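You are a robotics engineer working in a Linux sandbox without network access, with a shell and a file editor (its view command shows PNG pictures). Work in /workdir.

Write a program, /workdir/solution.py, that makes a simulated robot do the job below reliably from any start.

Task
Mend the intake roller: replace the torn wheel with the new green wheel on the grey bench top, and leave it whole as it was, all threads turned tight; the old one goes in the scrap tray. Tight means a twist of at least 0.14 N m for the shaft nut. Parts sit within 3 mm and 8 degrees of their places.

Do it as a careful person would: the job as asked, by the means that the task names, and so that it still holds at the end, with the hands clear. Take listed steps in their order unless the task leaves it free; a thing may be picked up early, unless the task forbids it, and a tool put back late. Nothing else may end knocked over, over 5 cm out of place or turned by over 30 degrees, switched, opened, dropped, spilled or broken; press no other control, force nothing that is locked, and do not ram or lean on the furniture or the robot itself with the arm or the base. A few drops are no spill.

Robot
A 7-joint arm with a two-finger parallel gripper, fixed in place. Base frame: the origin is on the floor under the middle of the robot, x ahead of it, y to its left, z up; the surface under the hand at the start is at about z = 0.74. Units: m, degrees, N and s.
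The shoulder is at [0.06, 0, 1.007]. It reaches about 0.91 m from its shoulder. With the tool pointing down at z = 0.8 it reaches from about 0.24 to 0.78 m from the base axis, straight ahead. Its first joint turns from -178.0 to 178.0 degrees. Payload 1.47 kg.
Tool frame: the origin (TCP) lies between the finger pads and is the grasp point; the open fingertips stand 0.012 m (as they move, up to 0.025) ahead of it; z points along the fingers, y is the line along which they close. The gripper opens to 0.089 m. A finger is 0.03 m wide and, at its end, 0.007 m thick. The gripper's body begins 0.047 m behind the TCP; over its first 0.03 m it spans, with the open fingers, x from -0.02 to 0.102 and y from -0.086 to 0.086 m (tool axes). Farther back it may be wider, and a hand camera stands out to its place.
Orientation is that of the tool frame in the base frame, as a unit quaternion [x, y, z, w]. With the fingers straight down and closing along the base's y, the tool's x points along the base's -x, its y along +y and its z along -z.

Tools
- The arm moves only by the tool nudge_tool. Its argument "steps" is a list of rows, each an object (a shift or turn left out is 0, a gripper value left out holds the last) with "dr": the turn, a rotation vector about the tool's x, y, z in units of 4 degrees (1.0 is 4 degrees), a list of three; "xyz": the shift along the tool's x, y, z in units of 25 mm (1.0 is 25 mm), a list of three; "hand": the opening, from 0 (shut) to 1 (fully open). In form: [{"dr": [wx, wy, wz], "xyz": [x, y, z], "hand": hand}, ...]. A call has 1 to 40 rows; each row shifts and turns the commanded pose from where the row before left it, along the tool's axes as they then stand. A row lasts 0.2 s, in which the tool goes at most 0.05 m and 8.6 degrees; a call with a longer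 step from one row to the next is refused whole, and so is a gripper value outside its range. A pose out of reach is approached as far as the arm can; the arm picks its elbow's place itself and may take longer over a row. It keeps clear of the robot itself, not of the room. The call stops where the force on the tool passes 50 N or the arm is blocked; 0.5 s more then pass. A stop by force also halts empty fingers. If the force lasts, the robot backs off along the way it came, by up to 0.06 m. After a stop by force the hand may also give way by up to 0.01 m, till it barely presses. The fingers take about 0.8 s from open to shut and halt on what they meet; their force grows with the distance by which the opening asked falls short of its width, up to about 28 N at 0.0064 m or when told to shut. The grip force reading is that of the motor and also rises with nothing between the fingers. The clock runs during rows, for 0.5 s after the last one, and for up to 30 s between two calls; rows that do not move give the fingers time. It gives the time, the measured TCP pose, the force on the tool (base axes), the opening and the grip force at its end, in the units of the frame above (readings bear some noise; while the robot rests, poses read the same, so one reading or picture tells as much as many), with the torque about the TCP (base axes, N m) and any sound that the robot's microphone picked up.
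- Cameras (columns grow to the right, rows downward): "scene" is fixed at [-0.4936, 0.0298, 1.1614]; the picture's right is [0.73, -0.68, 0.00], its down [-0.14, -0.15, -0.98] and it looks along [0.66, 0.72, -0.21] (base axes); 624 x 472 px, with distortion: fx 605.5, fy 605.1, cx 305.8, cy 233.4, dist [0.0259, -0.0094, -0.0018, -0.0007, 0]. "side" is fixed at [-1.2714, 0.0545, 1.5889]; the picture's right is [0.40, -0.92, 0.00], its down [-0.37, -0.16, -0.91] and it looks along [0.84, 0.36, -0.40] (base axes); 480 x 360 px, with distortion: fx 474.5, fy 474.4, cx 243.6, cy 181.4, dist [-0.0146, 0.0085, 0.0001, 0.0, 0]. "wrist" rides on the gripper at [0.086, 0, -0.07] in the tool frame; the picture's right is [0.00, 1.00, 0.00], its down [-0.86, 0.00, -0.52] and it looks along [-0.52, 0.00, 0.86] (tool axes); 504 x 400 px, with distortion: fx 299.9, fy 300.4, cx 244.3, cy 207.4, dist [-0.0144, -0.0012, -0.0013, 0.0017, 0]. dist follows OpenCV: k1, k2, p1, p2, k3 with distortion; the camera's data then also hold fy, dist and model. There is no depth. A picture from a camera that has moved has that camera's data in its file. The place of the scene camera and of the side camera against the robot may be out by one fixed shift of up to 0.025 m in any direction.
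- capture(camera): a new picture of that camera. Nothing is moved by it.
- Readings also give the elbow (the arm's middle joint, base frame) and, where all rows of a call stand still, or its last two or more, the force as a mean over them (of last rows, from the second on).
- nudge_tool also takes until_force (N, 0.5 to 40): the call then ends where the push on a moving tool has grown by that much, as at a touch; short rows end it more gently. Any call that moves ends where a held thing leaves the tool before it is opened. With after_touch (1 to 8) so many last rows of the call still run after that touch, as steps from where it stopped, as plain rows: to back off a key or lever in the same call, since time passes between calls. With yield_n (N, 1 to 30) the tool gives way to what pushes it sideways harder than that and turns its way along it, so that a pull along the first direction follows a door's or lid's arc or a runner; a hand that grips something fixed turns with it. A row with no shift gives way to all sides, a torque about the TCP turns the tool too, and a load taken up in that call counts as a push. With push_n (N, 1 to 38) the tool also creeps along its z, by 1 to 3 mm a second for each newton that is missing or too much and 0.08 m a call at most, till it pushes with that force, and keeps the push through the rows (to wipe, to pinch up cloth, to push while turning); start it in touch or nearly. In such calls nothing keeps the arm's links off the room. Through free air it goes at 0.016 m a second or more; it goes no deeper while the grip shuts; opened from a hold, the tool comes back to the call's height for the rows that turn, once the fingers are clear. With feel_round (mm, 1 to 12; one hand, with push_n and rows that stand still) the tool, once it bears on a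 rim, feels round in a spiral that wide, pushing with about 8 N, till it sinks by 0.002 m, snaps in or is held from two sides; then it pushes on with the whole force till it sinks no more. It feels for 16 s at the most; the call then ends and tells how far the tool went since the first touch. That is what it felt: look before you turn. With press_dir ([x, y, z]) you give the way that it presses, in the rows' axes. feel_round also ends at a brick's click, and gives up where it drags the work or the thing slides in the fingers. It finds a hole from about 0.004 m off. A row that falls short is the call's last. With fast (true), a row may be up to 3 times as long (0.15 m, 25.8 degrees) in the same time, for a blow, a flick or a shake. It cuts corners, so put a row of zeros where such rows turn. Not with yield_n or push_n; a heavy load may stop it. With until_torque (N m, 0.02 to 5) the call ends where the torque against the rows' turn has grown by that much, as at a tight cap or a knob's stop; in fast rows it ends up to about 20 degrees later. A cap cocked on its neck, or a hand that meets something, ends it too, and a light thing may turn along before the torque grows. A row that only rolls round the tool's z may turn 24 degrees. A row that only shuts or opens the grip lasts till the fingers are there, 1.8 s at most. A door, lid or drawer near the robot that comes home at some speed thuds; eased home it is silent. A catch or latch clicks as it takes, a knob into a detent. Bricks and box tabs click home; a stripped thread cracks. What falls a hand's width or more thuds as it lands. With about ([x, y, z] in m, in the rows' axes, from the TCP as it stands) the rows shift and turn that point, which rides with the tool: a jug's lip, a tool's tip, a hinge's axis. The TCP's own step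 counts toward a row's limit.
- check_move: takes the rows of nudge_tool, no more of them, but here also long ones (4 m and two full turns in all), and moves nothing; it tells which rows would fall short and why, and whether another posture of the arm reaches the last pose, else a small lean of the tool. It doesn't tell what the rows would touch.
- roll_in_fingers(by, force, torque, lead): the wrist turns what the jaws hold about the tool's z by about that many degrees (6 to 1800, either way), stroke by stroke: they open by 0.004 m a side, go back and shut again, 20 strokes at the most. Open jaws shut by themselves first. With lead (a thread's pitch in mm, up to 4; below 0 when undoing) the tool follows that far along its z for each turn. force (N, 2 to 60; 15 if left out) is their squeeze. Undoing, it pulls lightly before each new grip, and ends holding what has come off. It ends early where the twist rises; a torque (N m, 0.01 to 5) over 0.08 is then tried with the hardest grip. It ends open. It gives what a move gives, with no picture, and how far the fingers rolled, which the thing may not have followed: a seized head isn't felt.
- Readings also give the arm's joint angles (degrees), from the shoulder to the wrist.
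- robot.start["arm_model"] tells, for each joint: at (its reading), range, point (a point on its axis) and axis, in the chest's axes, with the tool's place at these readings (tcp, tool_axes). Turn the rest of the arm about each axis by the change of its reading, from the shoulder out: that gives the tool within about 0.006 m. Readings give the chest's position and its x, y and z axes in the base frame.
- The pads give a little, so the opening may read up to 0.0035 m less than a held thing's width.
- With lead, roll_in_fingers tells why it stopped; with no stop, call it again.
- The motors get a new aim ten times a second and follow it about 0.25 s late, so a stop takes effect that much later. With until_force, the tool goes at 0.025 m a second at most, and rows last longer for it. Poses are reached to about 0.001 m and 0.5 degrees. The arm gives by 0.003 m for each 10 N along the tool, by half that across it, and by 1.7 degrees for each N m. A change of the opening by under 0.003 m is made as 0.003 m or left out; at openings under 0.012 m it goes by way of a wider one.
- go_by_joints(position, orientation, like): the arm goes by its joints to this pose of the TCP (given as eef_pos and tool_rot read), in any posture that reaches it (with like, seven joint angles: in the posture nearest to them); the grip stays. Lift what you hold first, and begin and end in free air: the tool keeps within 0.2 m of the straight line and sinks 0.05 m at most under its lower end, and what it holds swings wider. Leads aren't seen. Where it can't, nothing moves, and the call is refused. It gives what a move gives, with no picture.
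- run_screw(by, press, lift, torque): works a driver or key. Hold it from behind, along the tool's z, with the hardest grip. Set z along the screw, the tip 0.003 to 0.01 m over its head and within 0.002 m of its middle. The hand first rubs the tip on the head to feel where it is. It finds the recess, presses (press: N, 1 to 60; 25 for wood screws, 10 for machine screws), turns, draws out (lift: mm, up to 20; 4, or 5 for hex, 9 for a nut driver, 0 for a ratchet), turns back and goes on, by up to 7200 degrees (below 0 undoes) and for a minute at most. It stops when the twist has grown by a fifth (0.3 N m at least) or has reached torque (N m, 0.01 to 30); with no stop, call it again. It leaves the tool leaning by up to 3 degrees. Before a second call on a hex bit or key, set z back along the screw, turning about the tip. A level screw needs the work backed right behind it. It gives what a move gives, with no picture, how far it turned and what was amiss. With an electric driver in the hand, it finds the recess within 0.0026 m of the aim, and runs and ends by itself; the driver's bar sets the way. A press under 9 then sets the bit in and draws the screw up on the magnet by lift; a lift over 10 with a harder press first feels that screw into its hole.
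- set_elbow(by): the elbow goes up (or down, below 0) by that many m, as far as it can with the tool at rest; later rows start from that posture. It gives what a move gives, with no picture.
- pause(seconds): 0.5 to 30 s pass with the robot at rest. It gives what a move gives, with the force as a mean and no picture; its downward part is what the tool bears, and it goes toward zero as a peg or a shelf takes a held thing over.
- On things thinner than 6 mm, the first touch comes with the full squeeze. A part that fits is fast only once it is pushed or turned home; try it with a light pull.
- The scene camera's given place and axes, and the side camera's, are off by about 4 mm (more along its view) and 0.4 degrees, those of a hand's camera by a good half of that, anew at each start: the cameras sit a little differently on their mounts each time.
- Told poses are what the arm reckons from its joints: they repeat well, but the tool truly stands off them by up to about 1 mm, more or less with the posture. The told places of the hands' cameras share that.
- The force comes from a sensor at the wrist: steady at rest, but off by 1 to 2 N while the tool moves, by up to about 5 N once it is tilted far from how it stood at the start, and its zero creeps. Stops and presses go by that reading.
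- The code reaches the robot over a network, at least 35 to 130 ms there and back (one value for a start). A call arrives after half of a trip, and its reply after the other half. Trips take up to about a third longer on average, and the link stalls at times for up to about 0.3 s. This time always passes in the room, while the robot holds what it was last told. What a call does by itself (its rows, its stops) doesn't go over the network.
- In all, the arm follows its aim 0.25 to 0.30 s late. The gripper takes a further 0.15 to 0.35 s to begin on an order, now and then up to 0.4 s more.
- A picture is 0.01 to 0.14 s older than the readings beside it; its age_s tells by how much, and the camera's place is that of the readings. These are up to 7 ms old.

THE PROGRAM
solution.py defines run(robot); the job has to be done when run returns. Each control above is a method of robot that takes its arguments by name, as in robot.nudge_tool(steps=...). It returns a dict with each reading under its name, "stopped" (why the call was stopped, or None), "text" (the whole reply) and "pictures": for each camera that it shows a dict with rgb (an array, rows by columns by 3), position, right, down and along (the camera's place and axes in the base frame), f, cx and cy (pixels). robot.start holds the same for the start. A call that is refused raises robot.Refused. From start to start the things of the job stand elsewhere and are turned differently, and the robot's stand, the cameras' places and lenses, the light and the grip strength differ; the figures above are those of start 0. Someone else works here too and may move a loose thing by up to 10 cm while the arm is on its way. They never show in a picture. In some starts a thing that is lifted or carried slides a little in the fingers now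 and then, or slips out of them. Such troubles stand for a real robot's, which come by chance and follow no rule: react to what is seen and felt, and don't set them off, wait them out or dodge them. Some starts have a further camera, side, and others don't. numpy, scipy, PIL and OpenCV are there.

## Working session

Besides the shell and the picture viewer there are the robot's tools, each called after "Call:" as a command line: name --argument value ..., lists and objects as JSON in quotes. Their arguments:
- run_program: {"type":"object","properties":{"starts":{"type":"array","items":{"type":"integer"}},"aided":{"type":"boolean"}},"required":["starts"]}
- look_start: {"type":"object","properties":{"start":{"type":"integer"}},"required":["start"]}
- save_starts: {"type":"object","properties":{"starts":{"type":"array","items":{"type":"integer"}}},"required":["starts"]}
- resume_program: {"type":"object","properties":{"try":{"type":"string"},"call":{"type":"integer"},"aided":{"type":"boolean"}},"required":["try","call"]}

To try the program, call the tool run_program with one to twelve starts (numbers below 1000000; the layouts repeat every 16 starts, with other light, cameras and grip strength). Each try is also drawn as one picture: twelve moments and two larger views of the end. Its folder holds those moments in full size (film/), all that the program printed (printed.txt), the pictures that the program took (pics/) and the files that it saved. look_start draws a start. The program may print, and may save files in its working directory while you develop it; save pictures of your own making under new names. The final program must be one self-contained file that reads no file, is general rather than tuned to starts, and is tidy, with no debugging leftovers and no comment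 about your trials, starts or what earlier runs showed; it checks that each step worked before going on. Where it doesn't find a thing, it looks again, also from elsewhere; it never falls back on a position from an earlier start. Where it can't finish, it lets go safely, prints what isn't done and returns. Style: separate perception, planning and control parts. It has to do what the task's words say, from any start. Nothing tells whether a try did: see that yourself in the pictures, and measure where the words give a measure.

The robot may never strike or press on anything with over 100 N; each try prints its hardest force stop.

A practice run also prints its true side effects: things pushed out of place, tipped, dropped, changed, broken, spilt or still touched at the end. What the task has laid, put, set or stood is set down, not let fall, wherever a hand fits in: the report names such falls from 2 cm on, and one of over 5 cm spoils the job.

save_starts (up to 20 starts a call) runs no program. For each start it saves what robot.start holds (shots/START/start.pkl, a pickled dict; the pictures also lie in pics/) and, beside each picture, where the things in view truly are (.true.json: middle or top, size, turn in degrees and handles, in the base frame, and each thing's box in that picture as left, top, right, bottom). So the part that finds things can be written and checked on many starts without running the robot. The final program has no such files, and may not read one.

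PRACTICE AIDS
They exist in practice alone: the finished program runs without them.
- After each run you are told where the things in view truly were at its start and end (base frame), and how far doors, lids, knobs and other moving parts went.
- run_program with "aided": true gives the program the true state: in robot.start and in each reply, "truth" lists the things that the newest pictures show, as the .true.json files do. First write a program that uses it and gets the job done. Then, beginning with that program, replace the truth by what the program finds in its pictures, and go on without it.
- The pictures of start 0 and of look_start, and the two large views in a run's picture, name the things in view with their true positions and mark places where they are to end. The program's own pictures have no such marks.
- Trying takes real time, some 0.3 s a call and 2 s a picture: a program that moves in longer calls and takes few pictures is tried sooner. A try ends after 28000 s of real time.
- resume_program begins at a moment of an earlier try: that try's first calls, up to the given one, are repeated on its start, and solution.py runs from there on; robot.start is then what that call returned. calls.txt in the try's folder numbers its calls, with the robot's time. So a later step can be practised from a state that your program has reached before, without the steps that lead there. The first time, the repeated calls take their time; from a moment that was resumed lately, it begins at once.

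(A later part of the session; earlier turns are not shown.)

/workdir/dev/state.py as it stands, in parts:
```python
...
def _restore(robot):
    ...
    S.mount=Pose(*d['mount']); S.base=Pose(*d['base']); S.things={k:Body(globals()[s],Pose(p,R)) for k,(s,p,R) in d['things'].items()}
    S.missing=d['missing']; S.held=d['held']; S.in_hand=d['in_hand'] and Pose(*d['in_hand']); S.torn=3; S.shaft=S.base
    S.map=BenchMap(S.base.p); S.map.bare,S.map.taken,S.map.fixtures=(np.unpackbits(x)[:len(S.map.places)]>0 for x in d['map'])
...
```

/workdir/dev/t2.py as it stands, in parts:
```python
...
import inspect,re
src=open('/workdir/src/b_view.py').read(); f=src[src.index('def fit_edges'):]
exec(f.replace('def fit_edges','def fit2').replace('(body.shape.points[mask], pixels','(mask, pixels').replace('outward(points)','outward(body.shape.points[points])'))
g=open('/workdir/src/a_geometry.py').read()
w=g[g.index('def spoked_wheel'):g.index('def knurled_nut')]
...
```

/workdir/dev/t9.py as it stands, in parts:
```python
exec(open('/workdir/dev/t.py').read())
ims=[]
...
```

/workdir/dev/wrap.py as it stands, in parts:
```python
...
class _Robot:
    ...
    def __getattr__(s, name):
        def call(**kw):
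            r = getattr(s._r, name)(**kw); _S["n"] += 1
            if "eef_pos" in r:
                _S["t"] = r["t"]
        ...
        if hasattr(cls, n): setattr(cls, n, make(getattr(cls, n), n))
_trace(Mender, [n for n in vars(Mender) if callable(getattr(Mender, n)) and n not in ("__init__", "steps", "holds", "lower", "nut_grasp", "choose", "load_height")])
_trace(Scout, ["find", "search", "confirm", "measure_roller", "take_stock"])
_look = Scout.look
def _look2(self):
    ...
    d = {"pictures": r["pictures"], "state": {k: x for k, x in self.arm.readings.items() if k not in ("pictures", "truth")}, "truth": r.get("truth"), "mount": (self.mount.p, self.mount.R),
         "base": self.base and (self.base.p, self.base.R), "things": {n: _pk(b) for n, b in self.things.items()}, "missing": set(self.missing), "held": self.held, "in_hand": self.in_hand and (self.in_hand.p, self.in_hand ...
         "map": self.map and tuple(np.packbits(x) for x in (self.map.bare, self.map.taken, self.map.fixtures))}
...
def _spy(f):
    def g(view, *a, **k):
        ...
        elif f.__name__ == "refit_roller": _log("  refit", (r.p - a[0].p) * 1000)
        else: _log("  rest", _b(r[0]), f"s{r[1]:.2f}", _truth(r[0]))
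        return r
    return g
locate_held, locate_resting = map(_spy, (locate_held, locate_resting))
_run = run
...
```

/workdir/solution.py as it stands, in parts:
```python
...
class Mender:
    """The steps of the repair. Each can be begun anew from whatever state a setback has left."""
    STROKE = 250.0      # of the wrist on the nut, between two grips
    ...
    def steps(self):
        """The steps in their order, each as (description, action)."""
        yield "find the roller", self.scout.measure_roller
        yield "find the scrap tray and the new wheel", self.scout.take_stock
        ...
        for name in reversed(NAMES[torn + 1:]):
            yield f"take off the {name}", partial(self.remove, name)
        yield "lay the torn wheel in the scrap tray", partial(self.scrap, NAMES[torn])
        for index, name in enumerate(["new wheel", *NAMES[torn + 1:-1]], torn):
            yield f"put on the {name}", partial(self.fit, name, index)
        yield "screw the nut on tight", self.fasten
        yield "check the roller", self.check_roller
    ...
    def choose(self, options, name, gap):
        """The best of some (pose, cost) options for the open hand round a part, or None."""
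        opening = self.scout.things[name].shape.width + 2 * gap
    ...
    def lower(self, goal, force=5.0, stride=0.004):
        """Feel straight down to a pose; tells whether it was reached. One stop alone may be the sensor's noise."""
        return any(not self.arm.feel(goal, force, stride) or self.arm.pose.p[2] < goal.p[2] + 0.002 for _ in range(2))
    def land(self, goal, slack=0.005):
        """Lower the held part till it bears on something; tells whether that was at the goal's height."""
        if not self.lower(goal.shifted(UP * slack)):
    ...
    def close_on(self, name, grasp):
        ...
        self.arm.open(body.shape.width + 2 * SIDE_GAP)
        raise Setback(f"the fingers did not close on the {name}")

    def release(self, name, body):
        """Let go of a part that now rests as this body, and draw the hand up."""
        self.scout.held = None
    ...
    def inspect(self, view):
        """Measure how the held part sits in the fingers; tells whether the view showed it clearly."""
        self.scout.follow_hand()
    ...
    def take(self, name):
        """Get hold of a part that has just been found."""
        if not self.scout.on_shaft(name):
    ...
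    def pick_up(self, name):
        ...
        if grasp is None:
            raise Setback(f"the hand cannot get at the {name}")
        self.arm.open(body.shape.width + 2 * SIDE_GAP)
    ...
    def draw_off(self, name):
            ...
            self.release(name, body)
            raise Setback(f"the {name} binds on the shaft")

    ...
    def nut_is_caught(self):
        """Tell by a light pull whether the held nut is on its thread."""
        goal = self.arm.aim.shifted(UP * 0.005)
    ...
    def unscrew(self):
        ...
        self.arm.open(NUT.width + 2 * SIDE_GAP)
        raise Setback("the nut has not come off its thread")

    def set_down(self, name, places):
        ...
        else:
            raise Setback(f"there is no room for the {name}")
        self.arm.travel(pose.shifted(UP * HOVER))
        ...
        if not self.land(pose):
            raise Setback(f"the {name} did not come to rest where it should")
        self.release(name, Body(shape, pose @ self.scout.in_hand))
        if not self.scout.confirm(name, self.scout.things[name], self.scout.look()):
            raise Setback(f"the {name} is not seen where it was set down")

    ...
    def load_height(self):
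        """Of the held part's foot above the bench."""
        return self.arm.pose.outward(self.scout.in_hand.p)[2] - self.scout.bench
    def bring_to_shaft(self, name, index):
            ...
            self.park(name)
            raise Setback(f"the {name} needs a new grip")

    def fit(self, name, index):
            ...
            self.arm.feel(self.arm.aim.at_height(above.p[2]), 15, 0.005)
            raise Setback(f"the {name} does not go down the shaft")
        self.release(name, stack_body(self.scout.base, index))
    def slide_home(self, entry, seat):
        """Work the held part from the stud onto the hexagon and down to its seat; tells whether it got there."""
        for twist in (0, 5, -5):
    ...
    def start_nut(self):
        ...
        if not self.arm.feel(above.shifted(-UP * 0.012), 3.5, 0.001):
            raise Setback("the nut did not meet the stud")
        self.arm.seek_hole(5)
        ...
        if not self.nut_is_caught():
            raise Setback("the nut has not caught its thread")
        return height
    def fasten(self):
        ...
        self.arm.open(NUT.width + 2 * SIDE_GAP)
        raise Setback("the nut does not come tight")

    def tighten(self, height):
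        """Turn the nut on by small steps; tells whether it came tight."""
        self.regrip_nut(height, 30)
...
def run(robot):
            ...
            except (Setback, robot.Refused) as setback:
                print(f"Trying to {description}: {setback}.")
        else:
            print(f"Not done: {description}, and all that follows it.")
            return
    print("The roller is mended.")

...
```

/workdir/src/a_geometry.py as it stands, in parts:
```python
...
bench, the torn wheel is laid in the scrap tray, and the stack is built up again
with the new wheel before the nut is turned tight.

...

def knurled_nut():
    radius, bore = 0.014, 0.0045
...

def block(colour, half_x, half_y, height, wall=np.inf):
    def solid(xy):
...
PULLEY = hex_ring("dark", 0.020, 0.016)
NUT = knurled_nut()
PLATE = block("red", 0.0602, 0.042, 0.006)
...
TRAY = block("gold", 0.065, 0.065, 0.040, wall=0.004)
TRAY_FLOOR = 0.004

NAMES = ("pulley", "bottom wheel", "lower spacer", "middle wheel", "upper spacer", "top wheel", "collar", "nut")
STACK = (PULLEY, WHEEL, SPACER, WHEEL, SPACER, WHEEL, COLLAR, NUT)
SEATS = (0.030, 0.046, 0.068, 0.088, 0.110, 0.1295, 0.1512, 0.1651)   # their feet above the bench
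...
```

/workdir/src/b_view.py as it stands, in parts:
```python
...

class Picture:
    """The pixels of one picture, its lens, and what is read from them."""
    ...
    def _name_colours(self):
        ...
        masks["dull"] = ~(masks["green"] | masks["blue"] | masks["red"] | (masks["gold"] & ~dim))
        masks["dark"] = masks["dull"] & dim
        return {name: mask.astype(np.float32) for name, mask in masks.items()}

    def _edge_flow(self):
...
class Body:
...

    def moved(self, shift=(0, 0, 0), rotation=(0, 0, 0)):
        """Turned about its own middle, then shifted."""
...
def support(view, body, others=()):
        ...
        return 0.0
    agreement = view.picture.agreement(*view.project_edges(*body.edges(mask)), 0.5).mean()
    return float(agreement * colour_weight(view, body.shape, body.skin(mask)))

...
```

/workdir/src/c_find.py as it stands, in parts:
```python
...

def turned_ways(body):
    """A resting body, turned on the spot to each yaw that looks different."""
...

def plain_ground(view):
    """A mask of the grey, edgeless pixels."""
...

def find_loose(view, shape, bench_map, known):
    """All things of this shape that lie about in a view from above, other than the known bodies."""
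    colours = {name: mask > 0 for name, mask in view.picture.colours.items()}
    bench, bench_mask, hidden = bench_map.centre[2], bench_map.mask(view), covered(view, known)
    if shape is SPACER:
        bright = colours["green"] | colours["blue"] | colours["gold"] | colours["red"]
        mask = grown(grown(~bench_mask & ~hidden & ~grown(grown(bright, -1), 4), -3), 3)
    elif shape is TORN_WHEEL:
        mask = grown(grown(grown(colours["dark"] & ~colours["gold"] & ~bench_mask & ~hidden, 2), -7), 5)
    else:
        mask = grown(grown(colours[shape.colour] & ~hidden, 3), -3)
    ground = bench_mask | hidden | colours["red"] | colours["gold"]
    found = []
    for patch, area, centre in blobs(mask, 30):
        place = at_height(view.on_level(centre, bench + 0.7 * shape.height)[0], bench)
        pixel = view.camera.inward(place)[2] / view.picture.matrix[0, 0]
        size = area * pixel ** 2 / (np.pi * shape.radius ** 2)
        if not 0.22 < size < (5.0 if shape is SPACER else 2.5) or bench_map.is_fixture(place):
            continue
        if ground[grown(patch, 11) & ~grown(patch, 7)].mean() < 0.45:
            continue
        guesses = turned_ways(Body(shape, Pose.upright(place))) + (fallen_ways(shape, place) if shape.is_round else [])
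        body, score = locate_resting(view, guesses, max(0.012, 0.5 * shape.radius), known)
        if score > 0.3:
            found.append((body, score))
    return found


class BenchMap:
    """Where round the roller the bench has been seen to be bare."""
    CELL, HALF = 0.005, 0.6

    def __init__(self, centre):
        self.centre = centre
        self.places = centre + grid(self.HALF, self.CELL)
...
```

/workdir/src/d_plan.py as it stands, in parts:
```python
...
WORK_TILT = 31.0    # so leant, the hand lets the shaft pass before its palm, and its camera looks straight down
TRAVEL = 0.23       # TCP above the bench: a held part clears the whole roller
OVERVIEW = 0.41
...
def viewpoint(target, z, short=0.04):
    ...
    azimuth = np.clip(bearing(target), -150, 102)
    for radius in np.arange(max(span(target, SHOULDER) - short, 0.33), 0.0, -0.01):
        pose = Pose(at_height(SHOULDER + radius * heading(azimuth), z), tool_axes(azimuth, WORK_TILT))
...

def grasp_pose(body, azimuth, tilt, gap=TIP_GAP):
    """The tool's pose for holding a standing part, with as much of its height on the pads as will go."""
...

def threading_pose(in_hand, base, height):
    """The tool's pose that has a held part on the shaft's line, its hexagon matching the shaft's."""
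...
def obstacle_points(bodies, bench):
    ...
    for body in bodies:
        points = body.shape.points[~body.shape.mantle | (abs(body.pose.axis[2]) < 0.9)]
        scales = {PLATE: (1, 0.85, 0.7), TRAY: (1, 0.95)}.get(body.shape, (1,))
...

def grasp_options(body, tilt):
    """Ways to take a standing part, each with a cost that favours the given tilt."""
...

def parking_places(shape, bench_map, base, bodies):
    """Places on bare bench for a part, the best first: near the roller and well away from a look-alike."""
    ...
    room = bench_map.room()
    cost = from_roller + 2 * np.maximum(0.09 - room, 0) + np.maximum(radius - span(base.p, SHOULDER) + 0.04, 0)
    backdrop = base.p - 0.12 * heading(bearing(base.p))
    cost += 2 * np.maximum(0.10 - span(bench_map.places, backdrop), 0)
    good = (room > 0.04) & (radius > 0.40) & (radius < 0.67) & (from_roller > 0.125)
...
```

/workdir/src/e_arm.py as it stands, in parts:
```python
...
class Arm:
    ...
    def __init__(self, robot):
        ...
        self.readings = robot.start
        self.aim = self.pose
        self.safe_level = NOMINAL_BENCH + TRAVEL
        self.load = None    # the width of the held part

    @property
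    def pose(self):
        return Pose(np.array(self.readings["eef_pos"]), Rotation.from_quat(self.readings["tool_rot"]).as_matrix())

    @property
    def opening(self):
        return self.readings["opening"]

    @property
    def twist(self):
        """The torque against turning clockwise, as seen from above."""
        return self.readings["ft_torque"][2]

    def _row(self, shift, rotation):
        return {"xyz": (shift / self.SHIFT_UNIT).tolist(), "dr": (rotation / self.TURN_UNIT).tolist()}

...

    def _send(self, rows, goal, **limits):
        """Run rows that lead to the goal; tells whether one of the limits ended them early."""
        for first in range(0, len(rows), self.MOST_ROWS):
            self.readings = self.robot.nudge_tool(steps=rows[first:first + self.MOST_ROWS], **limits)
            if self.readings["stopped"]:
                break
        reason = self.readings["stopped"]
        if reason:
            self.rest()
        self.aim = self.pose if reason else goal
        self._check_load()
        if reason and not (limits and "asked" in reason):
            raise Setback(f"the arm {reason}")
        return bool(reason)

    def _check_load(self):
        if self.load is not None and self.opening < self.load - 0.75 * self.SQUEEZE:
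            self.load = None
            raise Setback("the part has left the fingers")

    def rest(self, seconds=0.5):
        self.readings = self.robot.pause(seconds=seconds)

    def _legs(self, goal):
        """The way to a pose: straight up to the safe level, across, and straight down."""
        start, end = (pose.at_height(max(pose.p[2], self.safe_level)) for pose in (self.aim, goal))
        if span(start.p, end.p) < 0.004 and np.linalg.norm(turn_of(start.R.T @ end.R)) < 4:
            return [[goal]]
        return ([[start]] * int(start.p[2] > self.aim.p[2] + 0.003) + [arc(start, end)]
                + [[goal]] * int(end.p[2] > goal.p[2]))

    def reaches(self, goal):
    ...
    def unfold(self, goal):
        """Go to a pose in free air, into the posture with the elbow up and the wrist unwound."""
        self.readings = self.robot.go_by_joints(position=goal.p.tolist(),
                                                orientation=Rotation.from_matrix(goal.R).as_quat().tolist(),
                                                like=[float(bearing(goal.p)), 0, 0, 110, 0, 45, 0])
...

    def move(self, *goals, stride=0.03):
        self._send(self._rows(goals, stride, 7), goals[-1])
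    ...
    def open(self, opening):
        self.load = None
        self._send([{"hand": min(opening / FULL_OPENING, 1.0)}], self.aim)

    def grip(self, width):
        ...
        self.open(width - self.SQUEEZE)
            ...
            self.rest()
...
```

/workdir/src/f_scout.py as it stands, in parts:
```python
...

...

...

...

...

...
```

```bash
cd /workdir && cat > /tmp/e.py <<'EOF'
exec(open('/workdir/dev/ed.py').read())
# ---------------- geometry
cut('a_geometry.py','def knurled_nut','def block','''class Tube(Prism):
    def __init__(self, colour, radius, bore, height, bottom=0.0):
        super().__init__(colour, radius, height,
                         lambda xy: np.abs(np.linalg.norm(xy, axis=-1) - (radius + bore) / 2) < (radius - bore) / 2,
                         [circle(radius, 48), hollow(circle(bore, 24))], bottom, bevel=0.0005)


class KnurledNut(Tube):
    """A disc on a narrower neck."""

    def __init__(self):
        super().__init__("gold", 0.0137, 0.0045, 0.015, bottom=0.005)
        self.neck = Tube("gold", 0.0078, 0.0045, 0.0055)
        for name in ("points", "normals", "mantle", "tangents"):
            setattr(self, name, np.concatenate([getattr(self, name), getattr(self.neck, name)]))

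    def hides(self, points, eye):
        return super().hides(points, eye) | self.neck.hides(points, eye)


''')
sub('a_geometry.py','NUT = knurled_nut()','NUT = KnurledNut()')
sub('a_geometry.py','TRAY_FLOOR = 0.004\n','''TRAY_FLOOR = 0.004
FLOORS = {PLATE: PLATE.height, TRAY: TRAY_FLOOR}    # what a part can lie on besides the bench
TWO_FACED = (WHEEL, TORN_WHEEL, NUT)                # these look different upside down
''')
# ---------------- view
sub('b_view.py','''    def moved(self, shift''','''    @property
    def is_flat(self):
        """Whether it rests on an end, and not on its side."""
        return abs(self.pose.axis[2]) > 0.7

    @property
    def foot(self):
        """The point below the middle that is level with the lowest edge."""
        axis = self.pose.axis
        return self.middle - UP * (self.shape.height / 2 * abs(axis[2]) + self.shape.radius * np.hypot(*axis[:2]))

    def flipped(self):
        return self.moved(rotation=self.pose.R[:, 0] * 180)

    def moved(self, shift''')
sub('b_view.py','''    agreement = view.picture.agreement(*view.project_edges(*body.edges(mask)), 0.5).mean()
    return float(agreement * colour_weight(view, body.shape, body.skin(mask)))''','''    agreement = view.picture.agreement(*view.project_edges(*body.edges(mask)), 0.5).sum() / max(mask.sum(), 40)
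    return float(agreement * colour_weight(view, body.shape, body.skin(mask)))''')
sub('b_view.py','''        masks["dark"] = masks["dull"] & dim
''','''        masks["dark"] = masks["dull"] & dim
        masks["pale"] = masks["dull"] & (self.balanced.min(axis=2) > 0.85)
''')
# ---------------- find
cut('c_find.py','def turned_ways','def plain_ground','''def likelier(expected, other):
    """Of two fits with their support the expected one, unless the other is clearly better."""
    return other if other[1] > 1.12 * expected[1] else expected


def turned_ways(body):
    """A resting body, turned on the spot to each yaw that looks different."""
    if body.shape is NUT or not body.is_flat:
        return [body]
    if body.pose.axis[2] < 0 and body.shape not in TWO_FACED:
        body = body.flipped()
    return [body.moved(rotation=UP * yaw) for yaw in range(0, 60 if body.shape.is_round else 90, 5)]


def resting_ways(shape, place):
    """The shape on a place: upright and, if it is a part, upside down or on its side."""
    upright = Body(shape, Pose.upright(place))
    ways = turned_ways(upright)
    if shape in TWO_FACED:
        ways += turned_ways(upright.flipped())
    if shape.is_round:
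        lying = upright.moved(UP * (shape.radius - shape.height / 2), Y * 90)
        ways += [lying.moved(rotation=UP * yaw) for yaw in range(0, 360 if shape is NUT else 180, 10)]
    return ways


def locate_resting(view, guesses, doubt, others=()):
    """Fit a thing at rest, which is within `doubt` of one of the guesses, and give its support."""
    def refine(body):
        def placed(x):
            return body.moved(x[:3], UP * x[3])
        reaches = (2.5, 1.5) if body.shape.is_round else (16, 8, 3, 1.5)
        return placed(fit_edges(lambda x: [(view, [placed(x)])], [0.004, 0.004, 0.0003, 5], reaches, others))

    pixel = np.linalg.norm(guesses[0].middle - view.camera.p) / view.picture.matrix[0, 0]
    return match(view, guesses, grid(doubt, 1.5 * pixel), refine, others)


def locate_on_shaft(view, shape, base, seat, others):
    """Fit a part that is somewhere on the shaft from its seat up, and give its support."""
    def refine(body):
        def placed(x):
            return body.moved(x[:3], x[3:])
        return placed(fit_edges(lambda x: [(view, [placed(x)])], [0.0005, 0.0005, 0.003, 2, 2, 5], (2.5, 1.5), others))

    guesses = [way for height in np.arange(seat, STUD_TOP + 0.002, 0.003)
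               for way in turned_ways(Body(shape, base.shifted(UP * height)))[:1 if height < HEX_TOP - 0.006 else None]]
    return match(view, guesses, grid(0.001, 0.001), refine, others)


def locate_held(view, expected):
    """Fit a part between the pads, where it can only slide and turn in their plane; give its support."""
    across, closing, along = view.tool.R.T

    def refine(body):
        def placed(x):
            return body.moved(view.tool.R @ x[:3], closing * x[3] + body.pose.axis * x[4])
        return placed(fit_edges(lambda x: [(view, [placed(x)])], [0.002, 0.0003, 0.002, 3, 5], (4, 2.5, 1.5)))

    def fit(body, pitches, doubt, step):
        guesses = [body.moved(rotation=body.pose.axis * yaw).moved(rotation=closing * pitch)
                   for yaw in ([0] if body.shape is NUT else range(-30, 30, 6)) for pitch in pitches]
        return match(view, guesses, grid(doubt, step, across, along), refine, tries=2)

    best = likelier(fit(expected, [0], 0.004, 0.0006), fit(expected, range(-42, 43, 7), 0.014, 0.001))
    if expected.shape in TWO_FACED:
        best = likelier(best, fit(expected.flipped(), [0], 0.006, 0.0006))
    return best


def is_over(point, block):
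    return bool((np.abs(block.pose.inward(point)) < block.shape.points.max(axis=0))[:2].all())


def lies_in(body, tray):
    return is_over(body.middle, tray) and body.foot[2] < tray.pose.p[2] + TRAY.height / 2


''')
cut('c_find.py','def find_loose','class BenchMap','''def find_loose(view, shape, bench_map, known):
    """All things of this shape that lie about in a view from above, other than the known bodies."""
    colours = {name: mask > 0 for name, mask in view.picture.colours.items()}
    bench, bench_mask = bench_map.centre[2], bench_map.mask(view)
    floors = [body for body in known if body.shape in FLOORS and body.shape.colour != shape.colour]
    hidden = covered(view, [body for body in known if body not in floors])
    if shape is SPACER:
        mask = grown(grown(grown(colours["pale"] & ~grown(bench_mask, 2) & ~hidden, 3), -6), 3)
    elif shape is TORN_WHEEL:
        mask = grown(grown(grown(colours["dark"] & ~colours["gold"] & ~bench_mask & ~hidden, 2), -7), 5)
    else:
        mask = grown(grown(colours[shape.colour] & ~hidden, 3), -3)
    ground = bench_mask | covered(view, known) | colours["gold"]
    found = []
    for patch, area, centre in blobs(mask, 30):
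        place = at_height(view.on_level(centre, bench + 0.7 * shape.height)[0], bench)
        place += UP * sum(FLOORS[body.shape] for body in floors if is_over(place, body))
        pixel = view.camera.inward(place)[2] / view.picture.matrix[0, 0]
        size = area * pixel ** 2 / (np.pi * shape.radius ** 2)
        if not 0.22 < size < (4.0 if shape is SPACER else 2.5) or bench_map.is_fixture(place):
            continue
        if ground[grown(patch, 11) & ~grown(patch, 7)].mean() < 0.35:
            continue
        body, score = locate_resting(view, resting_ways(shape, place), max(0.012, 0.5 * shape.radius), known)
        if score > SURE:
            found.append((body, score))
    return found


''')
sub('b_view.py','''class Picture:''','''SURE = 0.3      # the least support of a fit that is believed


class Picture:''')
# ---------------- plan
sub('d_plan.py','''TRAVEL = 0.23 ''','''TILTS = (-30, -15, 0, 10, 20, WORK_TILT, 45, 60)    # close to the bench; from end to end they make a quarter turn
TRAVEL = 0.23 ''')
sub('d_plan.py','''    for radius in np.arange(max(span(target, SHOULDER) - short, 0.33), 0.0, -0.01):''','''    distance = span(target, SHOULDER)
    for radius in np.arange(max(distance - short, np.clip(distance - 0.05, 0.33, 0.42)), 0.0, -0.01):''')
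cut('d_plan.py','def grasp_pose','def threading_pose','''def resting_tilt(held):
    """For a body in the tool frame: the hand's tilt for setting it down, and the quarter turns it then lacks."""
    axis, middle = held.pose.axis, (TILTS[0] + TILTS[-1]) / 2
    upright = wrap(np.degrees(np.arctan2(axis[0], -axis[2])) - middle, 360 if held.shape in (WHEEL, NUT) else 180)
    lacking = max(int(np.ceil((abs(upright) - 50) / 90)), 0)
    return middle + upright - 90 * lacking * np.sign(upright), lacking


def grasp_pose(body, azimuth, tilt, gap=TIP_GAP):
    """The tool's pose for holding a resting part, with as much of it on the pads as will go.

    If the part is to be set down a quarter turn on, the fingertips reach just past its future underside.
    """
    shape, axes = body.shape, tool_axes(azimuth, tilt)
    sin, cos = np.sin(np.radians(abs(tilt))), np.cos(np.radians(tilt))
    if abs(resting_tilt(Body(shape, Pose(body.pose.p, axes.T @ body.pose.R)))[0] - tilt) > 45:
        past_corner = 2 * HALF_FINGER * cos - (shape.radius if body.is_flat else shape.height / 2) - 0.002
    else:
        past_corner = min(0.94 * shape.height * (cos ** 2 - 0.5) / max(sin * cos, 1e-3), HALF_FINGER * cos)
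    tip = finger_reach(shape.width)
    ahead = np.sign(tilt) * (tip * sin - HALF_FINGER * cos + past_corner)
    return Pose(body.foot + UP * (HALF_FINGER * sin + tip * cos + gap) - ahead * heading(azimuth), axes)


def placing_pose(held, place, azimuth):
    """The tool's pose that has a held part resting on a place, with the hand toward the azimuth."""
    pose = Pose(np.zeros(3), tool_axes(azimuth, resting_tilt(held)[0]))
    return pose.shifted(place - Body(held.shape, pose @ held.pose).foot)


''')
cut('d_plan.py','def grasp_options','def parking_places','''def grasp_options(body, wanted_tilt):
    """Ways to take a resting part, each with a cost for the further grips that it takes to get the wanted tilt."""
    if body.is_flat:
        azimuths = bearing(body.middle) + np.arange(-130, 131, 10)
    else:
        azimuths = azimuth_of(body.pose.axis) + np.array([0, 180])
    options = []
    for azimuth, tilt, gap in itertools.product(azimuths, TILTS, (TIP_GAP, TIP_GAP + PLATE.height)):
        pose = grasp_pose(body, azimuth, tilt, gap)
        later_tilt, lacking = resting_tilt(Body(body.shape, pose.inverse() @ body.pose))
        amiss = abs(later_tilt - wanted_tilt)
        options.append((pose, 10 * lacking + 2.5 * (amiss > 3 or gap > TIP_GAP) + amiss / 60 + 200 * gap))
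    return options


''')
sub('d_plan.py','(abs(body.pose.axis[2]) < 0.9)]','(not body.is_flat)]')
sub('d_plan.py','''    cost = from_roller + 2 * np.maximum(0.09 - room, 0) + np.maximum(radius - span(base.p, SHOULDER) + 0.04, 0)
''','''    cost = from_roller + 2 * np.maximum(0.09 - room, 0) + np.maximum(radius - span(base.p, SHOULDER) + 0.04, 0)
    cost += np.maximum(0.52 - radius, 0)
''')
# ---------------- arm
cut('e_arm.py','    def _send','    def rest','''    def _send(self, rows, goal, **limits):
        """Run rows that lead to the goal; tells whether one of the limits ended them early."""
        for first in range(0, len(rows), self.MOST_ROWS):
            self.readings = self.robot.nudge_tool(steps=rows[first:first + self.MOST_ROWS], **limits)
            reason = self.readings["stopped"] or "out of reach" in self.readings["text"] and "fell short"
            if reason:
                self.rest()
                self.relax()
                self._check_load()
                if not (limits and "asked" in reason):
                    raise Setback(f"the arm {reason}")
                return True
        self.aim = goal
        self._check_load()
        return False

    def _check_load(self):
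        if self.load is not None and self.opening < self.load - 0.005:
            self.load = None
            raise Setback("the part has left the fingers")

    def _go_by_joints(self, goal, like):
        self.readings = self.robot.go_by_joints(position=goal.p.tolist(), like=like,
                                                orientation=Rotation.from_matrix(goal.R).as_quat().tolist())
        self.aim = self.pose if self.readings["stopped"] else goal

    def relax(self):
        """Aim at where the tool is, so that it pushes on nothing."""
        self._go_by_joints(self.pose, list(self.readings["joint angles"]))

''')
cut('e_arm.py','''        self.readings = self.robot.go_by_joints(position=goal.p.tolist(),
''','    def move(','''        self._go_by_joints(goal, [float(bearing(goal.p)), 0, 0, 110, 0, 45, 0])

    def untwist(self):
        """Rise and unfold if the forearm has rolled over; tells whether it had."""
        twisted = abs(self.readings["joint angles"][4]) > 80
        if twisted:
            self.move(self.aim.at_height(max(self.aim.p[2], self.safe_level + 0.08)))
            self.unfold(viewpoint(self.aim.p, self.safe_level + OVERVIEW - TRAVEL))
        return twisted

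''')
cut('e_arm.py','''        self.aim = self.pose
        if not self.readings["stopped"]:''','        self._check_load()','''        self.relax()
''')
cut('e_arm.py','    GIVE = ','\n    def __init__','')
sub('e_arm.py','''        self._send([{"hand": min(opening / FULL_OPENING, 1.0)}], self.aim)
''','''        self._send([{"hand": min(opening / FULL_OPENING, 1.0)}], self.aim)

    def back_off(self):
        """Lift the hand gently to the safe level; what does not come along is let go."""
        for attempt in range(4):
            if self.load is None or attempt > 1:
                self.open(self.opening + FREE_GAP)
            if self.aim.p[2] > self.safe_level - 0.005 or not self.feel(self.aim.at_height(self.safe_level), 12, 0.005):
                self.untwist()
                return
        raise Setback("the hand is caught")
''')
# ---------------- scout
sub('f_scout.py','''        self.held = self.in_hand = None
''','''        self.doubted = []       # places where a find was not borne out
        self.held = None        # the held part's name
        self.in_hand = None     # and its body in the tool frame
''')
sub('f_scout.py','self.base.p) < 0.005','self.base.p) < 0.01')
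sub('f_scout.py','self.held, self.in_hand = name, self.arm.pose.inverse() @ body.pose','self.held, self.in_hand = name, Body(body.shape, self.arm.pose.inverse() @ body.pose)')
sub('f_scout.py','Body(self.things[self.held].shape, self.arm.pose @ self.in_hand)','Body(self.in_hand.shape, self.arm.pose @ self.in_hand.pose)')
sub('f_scout.py','''        self.arm.travel(viewpoint(place, self.bench + height, short))
''','''        pose = viewpoint(place, self.bench + height, short)
        self.arm.travel(pose)
        if self.arm.untwist():
            self.arm.travel(pose)
''')
sub('f_scout.py','bodies[-1])) < 0.3','bodies[-1])) < SURE')
cut('f_scout.py','    def find(self',None,'''    def find(self, name):
        """Look where a thing was last, and search for it if it is not there."""
        last = self.things[name]
        if name not in self.missing and self.on_shaft(name):
            return last
        if name in self.missing and span(last.middle, self.base.p) < 0.08 and self.find_on_shaft(name):
            return self.things[name]
        view = self.survey(last.middle)
        if name in self.missing or not self.confirm(name, view):
            self.search(name, last.shape, last.middle, [view])
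        return self.things[name]

    def note(self, name, body, score):
        """Enter a fit of a thing, or that it is missing; tells whether the fit is believed."""
        if score < SURE or sum(np.linalg.norm(body.middle - place) < 0.01 for place in self.doubted) > 1:
            self.missing.add(name)
            return False
        self.things[name] = body
        self.missing.discard(name)
        return True

    def doubt(self, name):
        self.missing.add(name)
        self.doubted.append(self.things[name].middle)

    def confirm(self, name, view):
        """Tell whether a view shows a thing at about its known pose, and note what it shows."""
        body, others = self.things[name], self.bodies(name)
        fit = locate_resting(view, turned_ways(body), 0.008, others)
        if body.shape in TWO_FACED:
            fit = likelier(fit, locate_resting(view, turned_ways(body.flipped()), 0.008, others))
        return self.note(name, *fit)

    def find_on_shaft(self, name):
        """Tell whether a part is on the shaft, above those known to be there, and note where."""
        view = self.survey(self.base.p, TRAVEL + 0.03, 0.12)
        below = sum(self.on_shaft(other) for other in set(self.things) - self.missing - {name})
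        return self.note(name, *locate_on_shaft(view, self.things[name].shape, self.base, SEATS[below],
                                                self.bodies(name)))

    def search(self, name, shape, around, views):
        """Go through these views and then ever more round a place, till a closer look bears out a find."""
        self.missing.add(name)
        for view in itertools.chain(views, (self.survey(*stop) for stop in search_route(around))):
            finds = find_loose(view, shape, self.map, self.bodies())
            for body, _ in sorted(finds, key=lambda find: span(find[0].middle, around) - find[1]):
                closer = self.survey(body.middle)
                if self.note(name, *locate_resting(closer, resting_ways(shape, body.foot),
                                                   max(0.008, 0.5 * shape.radius), self.bodies())):
                    return
        self.doubted.clear()
        raise Setback(f"the {name} is not in sight")
''')
EOF
python /tmp/e.py && cat > src/g_job.py <<'EOF'


# ======================================================================
# The job
# ======================================================================

class Handler:
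    """Takes parts, carries them and sets them down."""

    def __init__(self, robot):
        self.arm = Arm(robot)
        self.scout = Scout(self.arm)

    def holds(self, name):
        self.scout.follow_hand()
        return self.scout.held == name

    def load_height(self):
        """Of the held part's foot above the bench."""
        return self.arm.pose.outward(self.scout.in_hand.pose.p)[2] - self.scout.bench

    def choose(self, options, name, gap):
        """The best of some (pose, cost) options for the open hand round a part, or None."""
        opening = self.scout.things[name].shape.width + 2 * gap
        poses = ranked_poses(options, opening, self.scout.obstacles(name), self.scout.bench)
        return next(filter(self.arm.reaches, poses[:40]), None)

    def lower(self, goal):
        """Feel straight down to a pose; tells whether it was reached. One stop alone may be the sensor's noise."""
        return any(not self.arm.feel(goal, 5) or self.arm.pose.p[2] < goal.p[2] + 0.002 for _ in range(2))

    def land(self, goal, slack=0.006):
        """Lower the held part till it bears on something; tells whether that was at the goal's height."""
        if not self.lower(goal.shifted(UP * slack)):
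            return False
        touched = self.arm.feel(goal.shifted(-UP * slack), 3.5, 0.0012)
        if touched and self.arm.pose.p[2] > goal.p[2] + 0.001:
            touched = self.arm.feel(goal.shifted(-UP * slack), 3.5, 0.0012)
        return touched

    def close_on(self, name, grasp):
        """Go down round a part with the open hand and grip it; the pads centre it and set it square to them."""
        body = self.scout.things[name]
        reached = self.lower(grasp.shifted(UP * 0.001))
        if reached:
            self.arm.settle(grasp)
        if not reached or not self.arm.grip(body.shape.width):
            self.scout.doubt(name)
            raise Setback(f"the fingers did not close on the {name}")
        closing, axis = self.arm.pose.R[:, 1], body.pose.axis
        self.scout.attach(name, body.moved(-self.arm.pose.inward(body.middle)[1] * closing,
                                           np.degrees(axis @ closing) * np.cross(closing, axis)))

    def release(self, name, body):
        """Let go of a part that now rests as this body, and draw the hand up."""
        self.scout.held = None
        self.scout.things[name] = body
        self.arm.open(body.shape.width + 2 * FREE_GAP)
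        self.arm.move(self.arm.aim.shifted(UP * HOVER), stride=0.01)

    def inspect(self, view):
        """Measure how the held part sits in the fingers; tells whether the view showed it clearly."""
        self.scout.follow_hand()
        if not self.scout.held:
            raise Setback("the part has left the fingers")
        body, score = locate_held(view, self.scout.things[self.scout.held])
        if score > SURE:
            self.scout.attach(self.scout.held, body)
        return score > SURE

    def pick_up(self, name):
        body = self.scout.things[name]
        options = grasp_options(body, 0 if body.shape is NUT else WORK_TILT)
        for gap in (SIDE_GAP, FREE_GAP / 2):
            grasp = self.choose(options, name, gap)
            if grasp:
                break
        else:
            raise Setback(f"the hand cannot get at the {name}")
        self.arm.open(body.shape.width + 2 * gap)
        self.arm.travel(grasp.shifted(UP * HOVER))
        seen = self.scout.confirm(name, self.scout.look())
        if not seen or angle_between(self.scout.things[name].pose.axis, body.pose.axis) > 15:
            raise Setback(f"the {name} is no longer as it was")
        grasp = grasp.shifted(self.scout.things[name].middle - body.middle)
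        self.arm.settle(grasp.shifted(UP * HOVER), within=0.002)
        self.close_on(name, grasp)
        self.arm.move(self.arm.aim.shifted(UP * HOVER), stride=0.01)

    def set_down(self, name, places):
        """Set the held part on the first of these places that the hand can get at; tells whether there was one."""
        for place in places:
            planned = self.choose([(placing_pose(self.scout.in_hand, place, bearing(place) + aside), 0)
                                   for aside in range(-130, 131, 5)], name, FREE_GAP)
            if planned:
                break
        else:
            return False
        self.arm.travel(planned.shifted(UP * HOVER))
        view = self.scout.look()
        self.inspect(view)
        pose = placing_pose(self.scout.in_hand, place, azimuth_of(planned.R[:, 1]) + 90)
        if angle_between(pose.axis, planned.axis) > 8:
            raise Setback(f"the {name} sits otherwise in the fingers")
        tray = self.scout.things["tray"]
        if is_over(place, tray) and not (self.scout.confirm("tray", view)
                                         and span(self.scout.things["tray"].middle, tray.middle) < 0.006):
            raise Setback("the tray is no longer where it was")
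        self.arm.move(pose.shifted(UP * HOVER))
        if not self.land(pose):
            raise Setback(f"the {name} did not come to rest where it should")
        self.release(name, Body(self.scout.in_hand.shape, pose @ self.scout.in_hand.pose))
        if not self.scout.confirm(name, self.scout.look()):
            raise Setback(f"the {name} is not seen where it was set down")
        return True

    def free_places(self, name):
        """Places for a part on bench that has just been looked at."""
        def places():
            return parking_places(self.scout.things[name].shape, self.scout.map, self.scout.base,
                                  self.scout.bodies(name))

        self.scout.survey((places() or [self.scout.base.p])[0])
        return places()

    def park(self, name, places=None):
        if not self.set_down(name, places or self.free_places(name)):
            raise Setback(f"there is no room for the {name}")

    def regrip(self, name):
        """Stand the held part on free bench, as near upright as it will go, so that the step takes it anew."""
        self.park(name)
        raise Setback(f"the {name} needs a new grip")

    def sits_at(self, tilt, within):
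        """Tell whether the held part is upright when the hand has about this tilt."""
        upright_at, lacking = resting_tilt(self.scout.in_hand)
        return not lacking and abs(upright_at - tilt) < within

    def let_go(self):
        """Lower whatever is still held till it rests on something, open, and lift the hand."""
        if self.arm.load is not None:
            self.lower(self.arm.aim.at_height(self.scout.bench))
            self.arm.open(self.arm.opening + 2 * FREE_GAP)
        self.arm.back_off()


class Mender(Handler):
    """The steps of the repair. Each can be begun anew from whatever state a setback has left."""
    STROKE = 250.0      # of the wrist on the nut, between two grips
    TIGHT = 0.22        # N m; the task asks for 0.14 at least

    def steps(self):
        """The steps in their order, each as (description, action)."""
        yield "find the roller", self.scout.measure_roller
        yield "find the scrap tray and the new wheel", self.scout.take_stock
        torn = self.scout.torn
        for name in reversed(NAMES[torn + 1:]):
            yield f"take off the {name}", partial(self.remove, name)
        yield "lay the torn wheel in the scrap tray", partial(self.scrap, NAMES[torn])
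        for index, name in enumerate(["new wheel", *NAMES[torn + 1:-1]], torn):
            yield f"put on the {name}", partial(self.fit, name, index)
        yield "screw the nut on tight", self.fasten
        yield "see that the torn wheel is still in the tray", partial(self.scrap, NAMES[torn])
        yield "see that the roller is whole", self.check_roller

    def take(self, name):
        """Get hold of a part that has just been found."""
        if not self.scout.on_shaft(name):
            self.pick_up(name)
        elif name == "nut":
            self.unscrew()
        else:
            self.draw_off(name)

    def draw_off(self, name):
        body = self.scout.things[name]
        grasp = grasp_pose(body, bearing(body.middle), WORK_TILT)
        self.arm.open(body.shape.width + 2 * SIDE_GAP)
        self.arm.travel(grasp.at_height(self.arm.safe_level))
        self.close_on(name, grasp)
        clear = self.arm.aim.shifted(UP * (STUD_TOP + 0.004 - self.load_height()))
        if all(self.arm.feel(clear, 12, 0.005) for _ in range(3)):
            raise Setback(f"the {name} binds on the shaft")

    def remove(self, name):
        if not self.holds(name):
            in_tray = lies_in(self.scout.find(name), self.scout.things["tray"])
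            if not in_tray and not self.scout.on_shaft(name):
                return
        places = self.free_places(name)
        if not self.holds(name):
            self.take(name)
        self.park(name, places)

    def scrap(self, name):
        tray = self.scout.find("tray")
        if not self.holds(name):
            if lies_in(self.scout.find(name), tray):
                return
            self.take(name)
        if not self.sits_at(20, 30) or not self.set_down(name, [tray.pose.p + UP * TRAY_FLOOR]):
            self.regrip(name)

    def bring_to_roller(self, name, tilt, within):
        """Carry the held part to the roller and see that it sits in the fingers as it must."""
        if not (self.sits_at(tilt, within) and self.inspect(self.scout.survey(self.scout.base.p, short=0.08))
                and self.sits_at(tilt, within)):
            self.regrip(name)

    def fit(self, name, index):
        if not self.holds(name):
            self.scout.find(name)
            self.take(name)
        self.bring_to_roller(name, WORK_TILT, 17)
        held = self.scout.in_hand
        pose_at = partial(threading_pose, held.pose, self.scout.base)
        above, seated = pose_at(STUD_TOP + 0.01), pose_at(SEATS[index] + 0.003)
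        if clearance(seated, held.shape.width, self.scout.obstacles(name)) < 0.001 or not self.arm.reaches(seated):
            self.regrip(name)
        self.arm.travel(above)
        self.arm.settle(above, held.pose.p, 0.001)
        if not self.lower(pose_at(HEX_TOP + 0.002)) or not self.slide_home(pose_at(HEX_TOP + 0.002), SEATS[index]):
            raise Setback(f"the {name} does not go down the shaft")
        self.release(name, stack_body(self.scout.base, index))

    def slide_home(self, entry, seat):
        """Work the held part from the stud onto the hexagon and down to its seat; tells whether it got there."""
        foot, home = self.scout.in_hand.pose.p, seat + 0.003
        for twist in (0, 5, -5):
            start = entry.turned(turn(UP * twist), self.scout.base.p)
            if twist:
                if self.arm.feel(self.arm.aim.at_height(start.p[2]), 15, 0.005):
                    break
                self.arm.move(start)
            self.arm.settle(start, foot)
            self.arm.seek_hole(8)
            for _ in range(4):
                if home < self.load_height() < HEX_TOP - 0.006:
                    self.arm.wiggle(8, foot)
            if self.load_height() < home:
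                return True
        return False

    def nut_height(self):
        """Of the nut's foot above the bench, as last known."""
        return self.scout.things["nut"].pose.p[2] - self.scout.bench

    def grip_nut(self, height, aside):
        """Grip the nut on the stud, where its foot is at that height, with the wrist rolled to that side."""
        nut = Body(NUT, self.scout.base.shifted(UP * height))
        grasp = grasp_pose(nut, bearing(nut.middle) + aside, 0, TIP_GAP + 0.001)
        at_nut = self.holds("nut")
        self.scout.held = None
        self.scout.things["nut"] = nut
        self.arm.open(NUT.width + 2 * SIDE_GAP)
        if at_nut:
            self.arm.roll(hand_angles(self.arm.aim)[0] - aside)
        else:
            self.arm.travel(grasp.at_height(self.arm.safe_level))
        self.close_on("nut", grasp)

    def nut_is_caught(self):
        """Tell by a light pull whether the held nut is on its thread."""
        start = self.arm.pose.p[2]
        return self.arm.feel(self.arm.aim.shifted(UP * 0.01), 4, 0.0012) and self.arm.pose.p[2] < start + 0.003

    def unscrew(self):
        height = np.clip(self.nut_height(), SEATS[-1], STUD_TOP)
        while height < STUD_TOP + 0.002:
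            self.grip_nut(height, -self.STROKE / 2)
            self.arm.roll(-self.STROKE, THREAD_PITCH)
            height += THREAD_PITCH * self.STROKE / 360
            if height > STUD_TOP - 0.004 and not self.nut_is_caught():
                return
        raise Setback("the nut has not come off its thread")

    def start_nut(self):
        """Set the held nut on the stud and give it its first turn."""
        self.bring_to_roller("nut", 0, 8)
        base, held = self.scout.base, self.scout.in_hand
        above = placing_pose(held, base.p + UP * (STUD_TOP + 0.004), bearing(base.p) + self.STROKE / 2)
        self.arm.travel(above.shifted(UP * 0.01))
        self.lower(above)
        self.arm.settle(above, held.pose.p)
        if not self.arm.feel(above.shifted(-UP * 0.012), 3.5, 0.001):
            raise Setback("the nut did not meet the stud")
        self.arm.seek_hole(5)
        start = self.arm.aim.shifted(-UP * 0.001)
        self.arm.move(*[start.turned(turn(-UP * angle), base.p).shifted(-UP * THREAD_PITCH * angle / 360)
                        for angle in np.linspace(0, self.STROKE, 11)[1:]])
        if not self.nut_is_caught():
            raise Setback("the nut has not caught its thread")

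    def fasten(self):
        caught = False
        if not self.holds("nut"):
            self.scout.find("nut")
            if self.scout.on_shaft("nut"):
                self.grip_nut(self.nut_height(), 0)
                caught = self.nut_is_caught()
            else:
                self.pick_up("nut")
        if not caught:
            self.start_nut()
        height = np.clip(self.load_height(), SEATS[-1], STUD_TOP)
        for _ in range(14):
            self.grip_nut(height, self.STROKE / 2)
            if self.arm.roll(self.STROKE, THREAD_PITCH, until_torque=0.1) and self.tighten(height):
                return self.release("nut", stack_body(self.scout.base, len(STACK) - 1))
            height = max(height - THREAD_PITCH * self.STROKE / 360, SEATS[-1])
        raise Setback("the nut does not come tight")

    def tighten(self, height):
        """Turn the nut on by small steps; tells whether it came tight."""
        self.grip_nut(height, 30)
        tight_steps = 0
        for _ in range(35):
            self.arm.roll(2, sweep=2)
            tight_steps += self.arm.twist >= self.TIGHT
            if tight_steps == 3:
                return True
        return False

    def check_roller(self):
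        """The nut is down on a full stack only if all that is below it sits as it should."""
        if not self.scout.find_on_shaft("nut") or abs(self.nut_height() - SEATS[-1]) > 0.003:
            raise Setback("the nut is not seen in its place")


def persist(description, action, arm, attempts):
    """Do a step, beginning it anew after each setback; tells whether it got done."""
    for attempt in range(attempts):
        try:
            if attempt:
                arm.back_off()
            action()
            return True
        except (Setback, arm.robot.Refused) as setback:
            print(f"Trying to {description}: {setback}.")
    return False


def run(robot):
    mender = Mender(robot)
    for description, action in mender.steps():
        if not persist(description, action, mender.arm, 12):
            print(f"Not done: {description}, and all that follows it.")
            persist("let go", mender.let_go, mender.arm, 2)
            return
    print("The roller is mended.")
EOF
python - <<'EOF'
import re
p='/workdir/dev/wrap.py'; s=open(p).read()
s=s.replace('''_trace(Mender, [n for n in vars(Mender) if callable(getattr(Mender, n)) and n not in ("__init__", "steps", "holds", "lower", "nut_grasp", "choose", "load_height")])''','''_trace(Mender, ["remove","scrap","fit","fasten","pick_up","draw_off","set_down","regrip","slide_home","unscrew","start_nut","tighten","check_roller"])
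_trace(Arm, ["back_off"])''')
s=s.replace('"find", "search", "confirm"','"find", "search", "find_on_shaft"')
s=s.replace('self.in_hand and (self.in_hand.p, self.in_hand.R)','self.in_hand and (self.in_hand.pose.p, self.in_hand.pose.R)')
s=s.replace('locate_held, locate_resting = map(_spy, (locate_held, locate_resting))','locate_held, locate_resting, locate_on_shaft = map(_spy, (locate_held, locate_resting, locate_on_shaft))')
s=s.replace('else: _log("  rest",','else: _log("  "+f.__name__[7:11],')
s=s.replace('''            if "eef_pos" in r:''','''            if "eef_pos" in r and name != "pause" and (name != "go_by_joints" or kw["like"][3] == 110):''')
open(p,'w').write(s)
p='/workdir/dev/t.py'; s=open(p).read()
s=s.replace("S.in_hand=d['in_hand'] and Pose(*d['in_hand'])","S.in_hand=S.held and Body(S.things[S.held].shape,Pose(*d['in_hand'])); S.doubted=[]"); open(p,'w').write(s)
p='/workdir/dev/state.py'; s=open(p).read()
s=s.replace("S.in_hand=d['in_hand'] and Pose(*d['in_hand'])","S.in_hand=S.held and Body(S.things[S.held].shape,Pose(*d['in_hand']))"); open(p,'w').write(s)
EOF
sh dev/mk.sh; cat > /tmp/t.py <<'EOF'
exec(open('/workdir/dev/t.py').read())
def tr(S,b):
    t=min(S.truth,key=lambda t:np.linalg.norm(np.array(t.get('centre',t.get('top')))-b.middle)); return (b.middle-t.get('centre',t.get('top')))*1000
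for r in ['011_start16','011_start17','011_start20','011_start21','011_start27']:
    for n in range(8,45):
        try: v,S=sv(r,n)
        except FileNotFoundError: break
        S.follow_hand(); b=S.things['nut']; o=S.bodies('nut')
        if S.held=='nut':
            t=time.time(); f,s=locate_held(v,b); f2,s2=locate_held(v,b.flipped()); print(r,n,'held %.2f'%s,(f.middle-b.middle)@v.tool.R*1000,'%.0f'%angle_between(f.pose.axis,b.pose.axis),'from flipped %.2f %.0f'%(s2,angle_between(f2.pose.axis,b.pose.axis)))
        elif S.on_shaft('nut'):
            if n>30: f,s=locate_on_shaft(v,NUT,S.base,SEATS[-1],o); print(r,n,'shaft %.2f'%s,(f.middle-b.middle)*1000)
        elif span(b.middle,v.tool.p)<0.105 and abs(v.project(b.middle)[0]-250)<20:
            f,s=locate_resting(v,[b],0.008,o); f2,s2=locate_resting(v,[b.flipped()],0.008,o); print(r,n,'rest z%.2f %.2f flipped %.2f'%(v.tool.p[2],s,s2),tr(S,f))
EOF
python /tmp/t.py
```

```text
1725 solution.py
011_start16 10 held 0.44 [ 0.61 -0.2  -1.03] 0 from flipped 0.44 0
011_start16 11 held 0.48 [ 0.79 -0.18 -1.32] 2 from flipped 0.48 2
011_start16 12 rest z0.82 0.45 flipped 0.22 [-1.64  0.04  0.15]
011_start16 40 rest z0.97 0.61 flipped 0.43 [-0.77  1.04  0.09]
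011_start16 41 rest z0.82 0.46 flipped 0.26 [-1.49  0.25  0.19]
011_start16 42 held 0.38 [ 0.76 -0.17 -1.36] 1 from flipped 0.38 1
011_start16 43 shaft 0.55 [ 1.27 -0.16  1.28]
011_start17 10 held 0.53 [ 0.64  0.01 -0.58] 1 from flipped 0.53 1
011_start17 11 held 0.56 [ 0.65 -0.01 -0.6 ] 1 from flipped 0.56 1
011_start17 12 rest z0.82 0.53 flipped 0.25 [ 0.25  0.57 -0.02]
011_start17 37 rest z0.97 0.63 flipped 0.44 [ 1.35 -0.33 -0.15]
011_start17 38 rest z0.82 0.51 flipped 0.26 [ 0.12  0.46 -0.09]
011_start17 39 held 0.48 [ 0.27  0.01 -0.7 ] 0 from flipped 0.48 0
011_start17 40 shaft 0.59 [-0.05  0.41  1.01]
011_start20 10 held 0.56 [ 0.39 -0.07 -0.65] 1 from flipped 0.56 1
011_start20 11 held 0.58 [ 0.24 -0.1  -0.45] 1 from flipped 0.58 1
011_start20 12 rest z0.82 0.51 flipped 0.31 [0.19 0.55 0.05]
011_start20 37 rest z0.97 0.61 flipped 0.44 [ 0.21  1.39 -0.09]
011_start20 38 rest z0.82 0.53 flipped 0.30 [ 0.29  0.61 -0.03]
011_start20 39 held 0.49 [-0.14 -0.03 -0.27] 0 from flipped 0.49 0
011_start20 40 shaft 0.62 [ 0.   -0.34  1.  ]
011_start21 10 held 0.52 [-0.85 -0.03  0.51] 0 from flipped 0.52 0
011_start21 11 held 0.62 [-0.3  -0.04 -0.21] 1 from flipped 0.62 1
011_start21 12 rest z0.82 0.52 flipped 0.27 [0.39 0.66 0.52]
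011_start21 37 rest z0.97 0.63 flipped 0.42 [1.01 0.37 0.52]
011_start21 38 rest z0.82 0.55 flipped 0.29 [0.06 0.6  0.51]
011_start21 39 held 0.47 [-0.26 -0.01 -0.02] 1 from flipped 0.47 1
011_start21 40 shaft 0.56 [-0.32  0.01  1.03]
011_start27 10 held 0.49 [-0.44 -0.    0.25] 0 from flipped 0.49 0
011_start27 11 held 0.54 [-0.25 -0.04 -0.06] 0 from flipped 0.54 0
011_start27 12 rest z0.82 0.53 flipped 0.31 [ 0.26  0.53 -0.12]
011_start27 37 rest z0.97 0.66 flipped 0.42 [ 0.91 -0.58 -0.12]
011_start27 38 rest z0.82 0.53 flipped 0.30 [ 0.33  0.53 -0.14]
011_start27 39 held 0.47 [-0.35 -0.   -0.25] 1 from flipped 0.47 1
011_start27 40 shaft 0.60 [-0.31  0.01  1.01]
```

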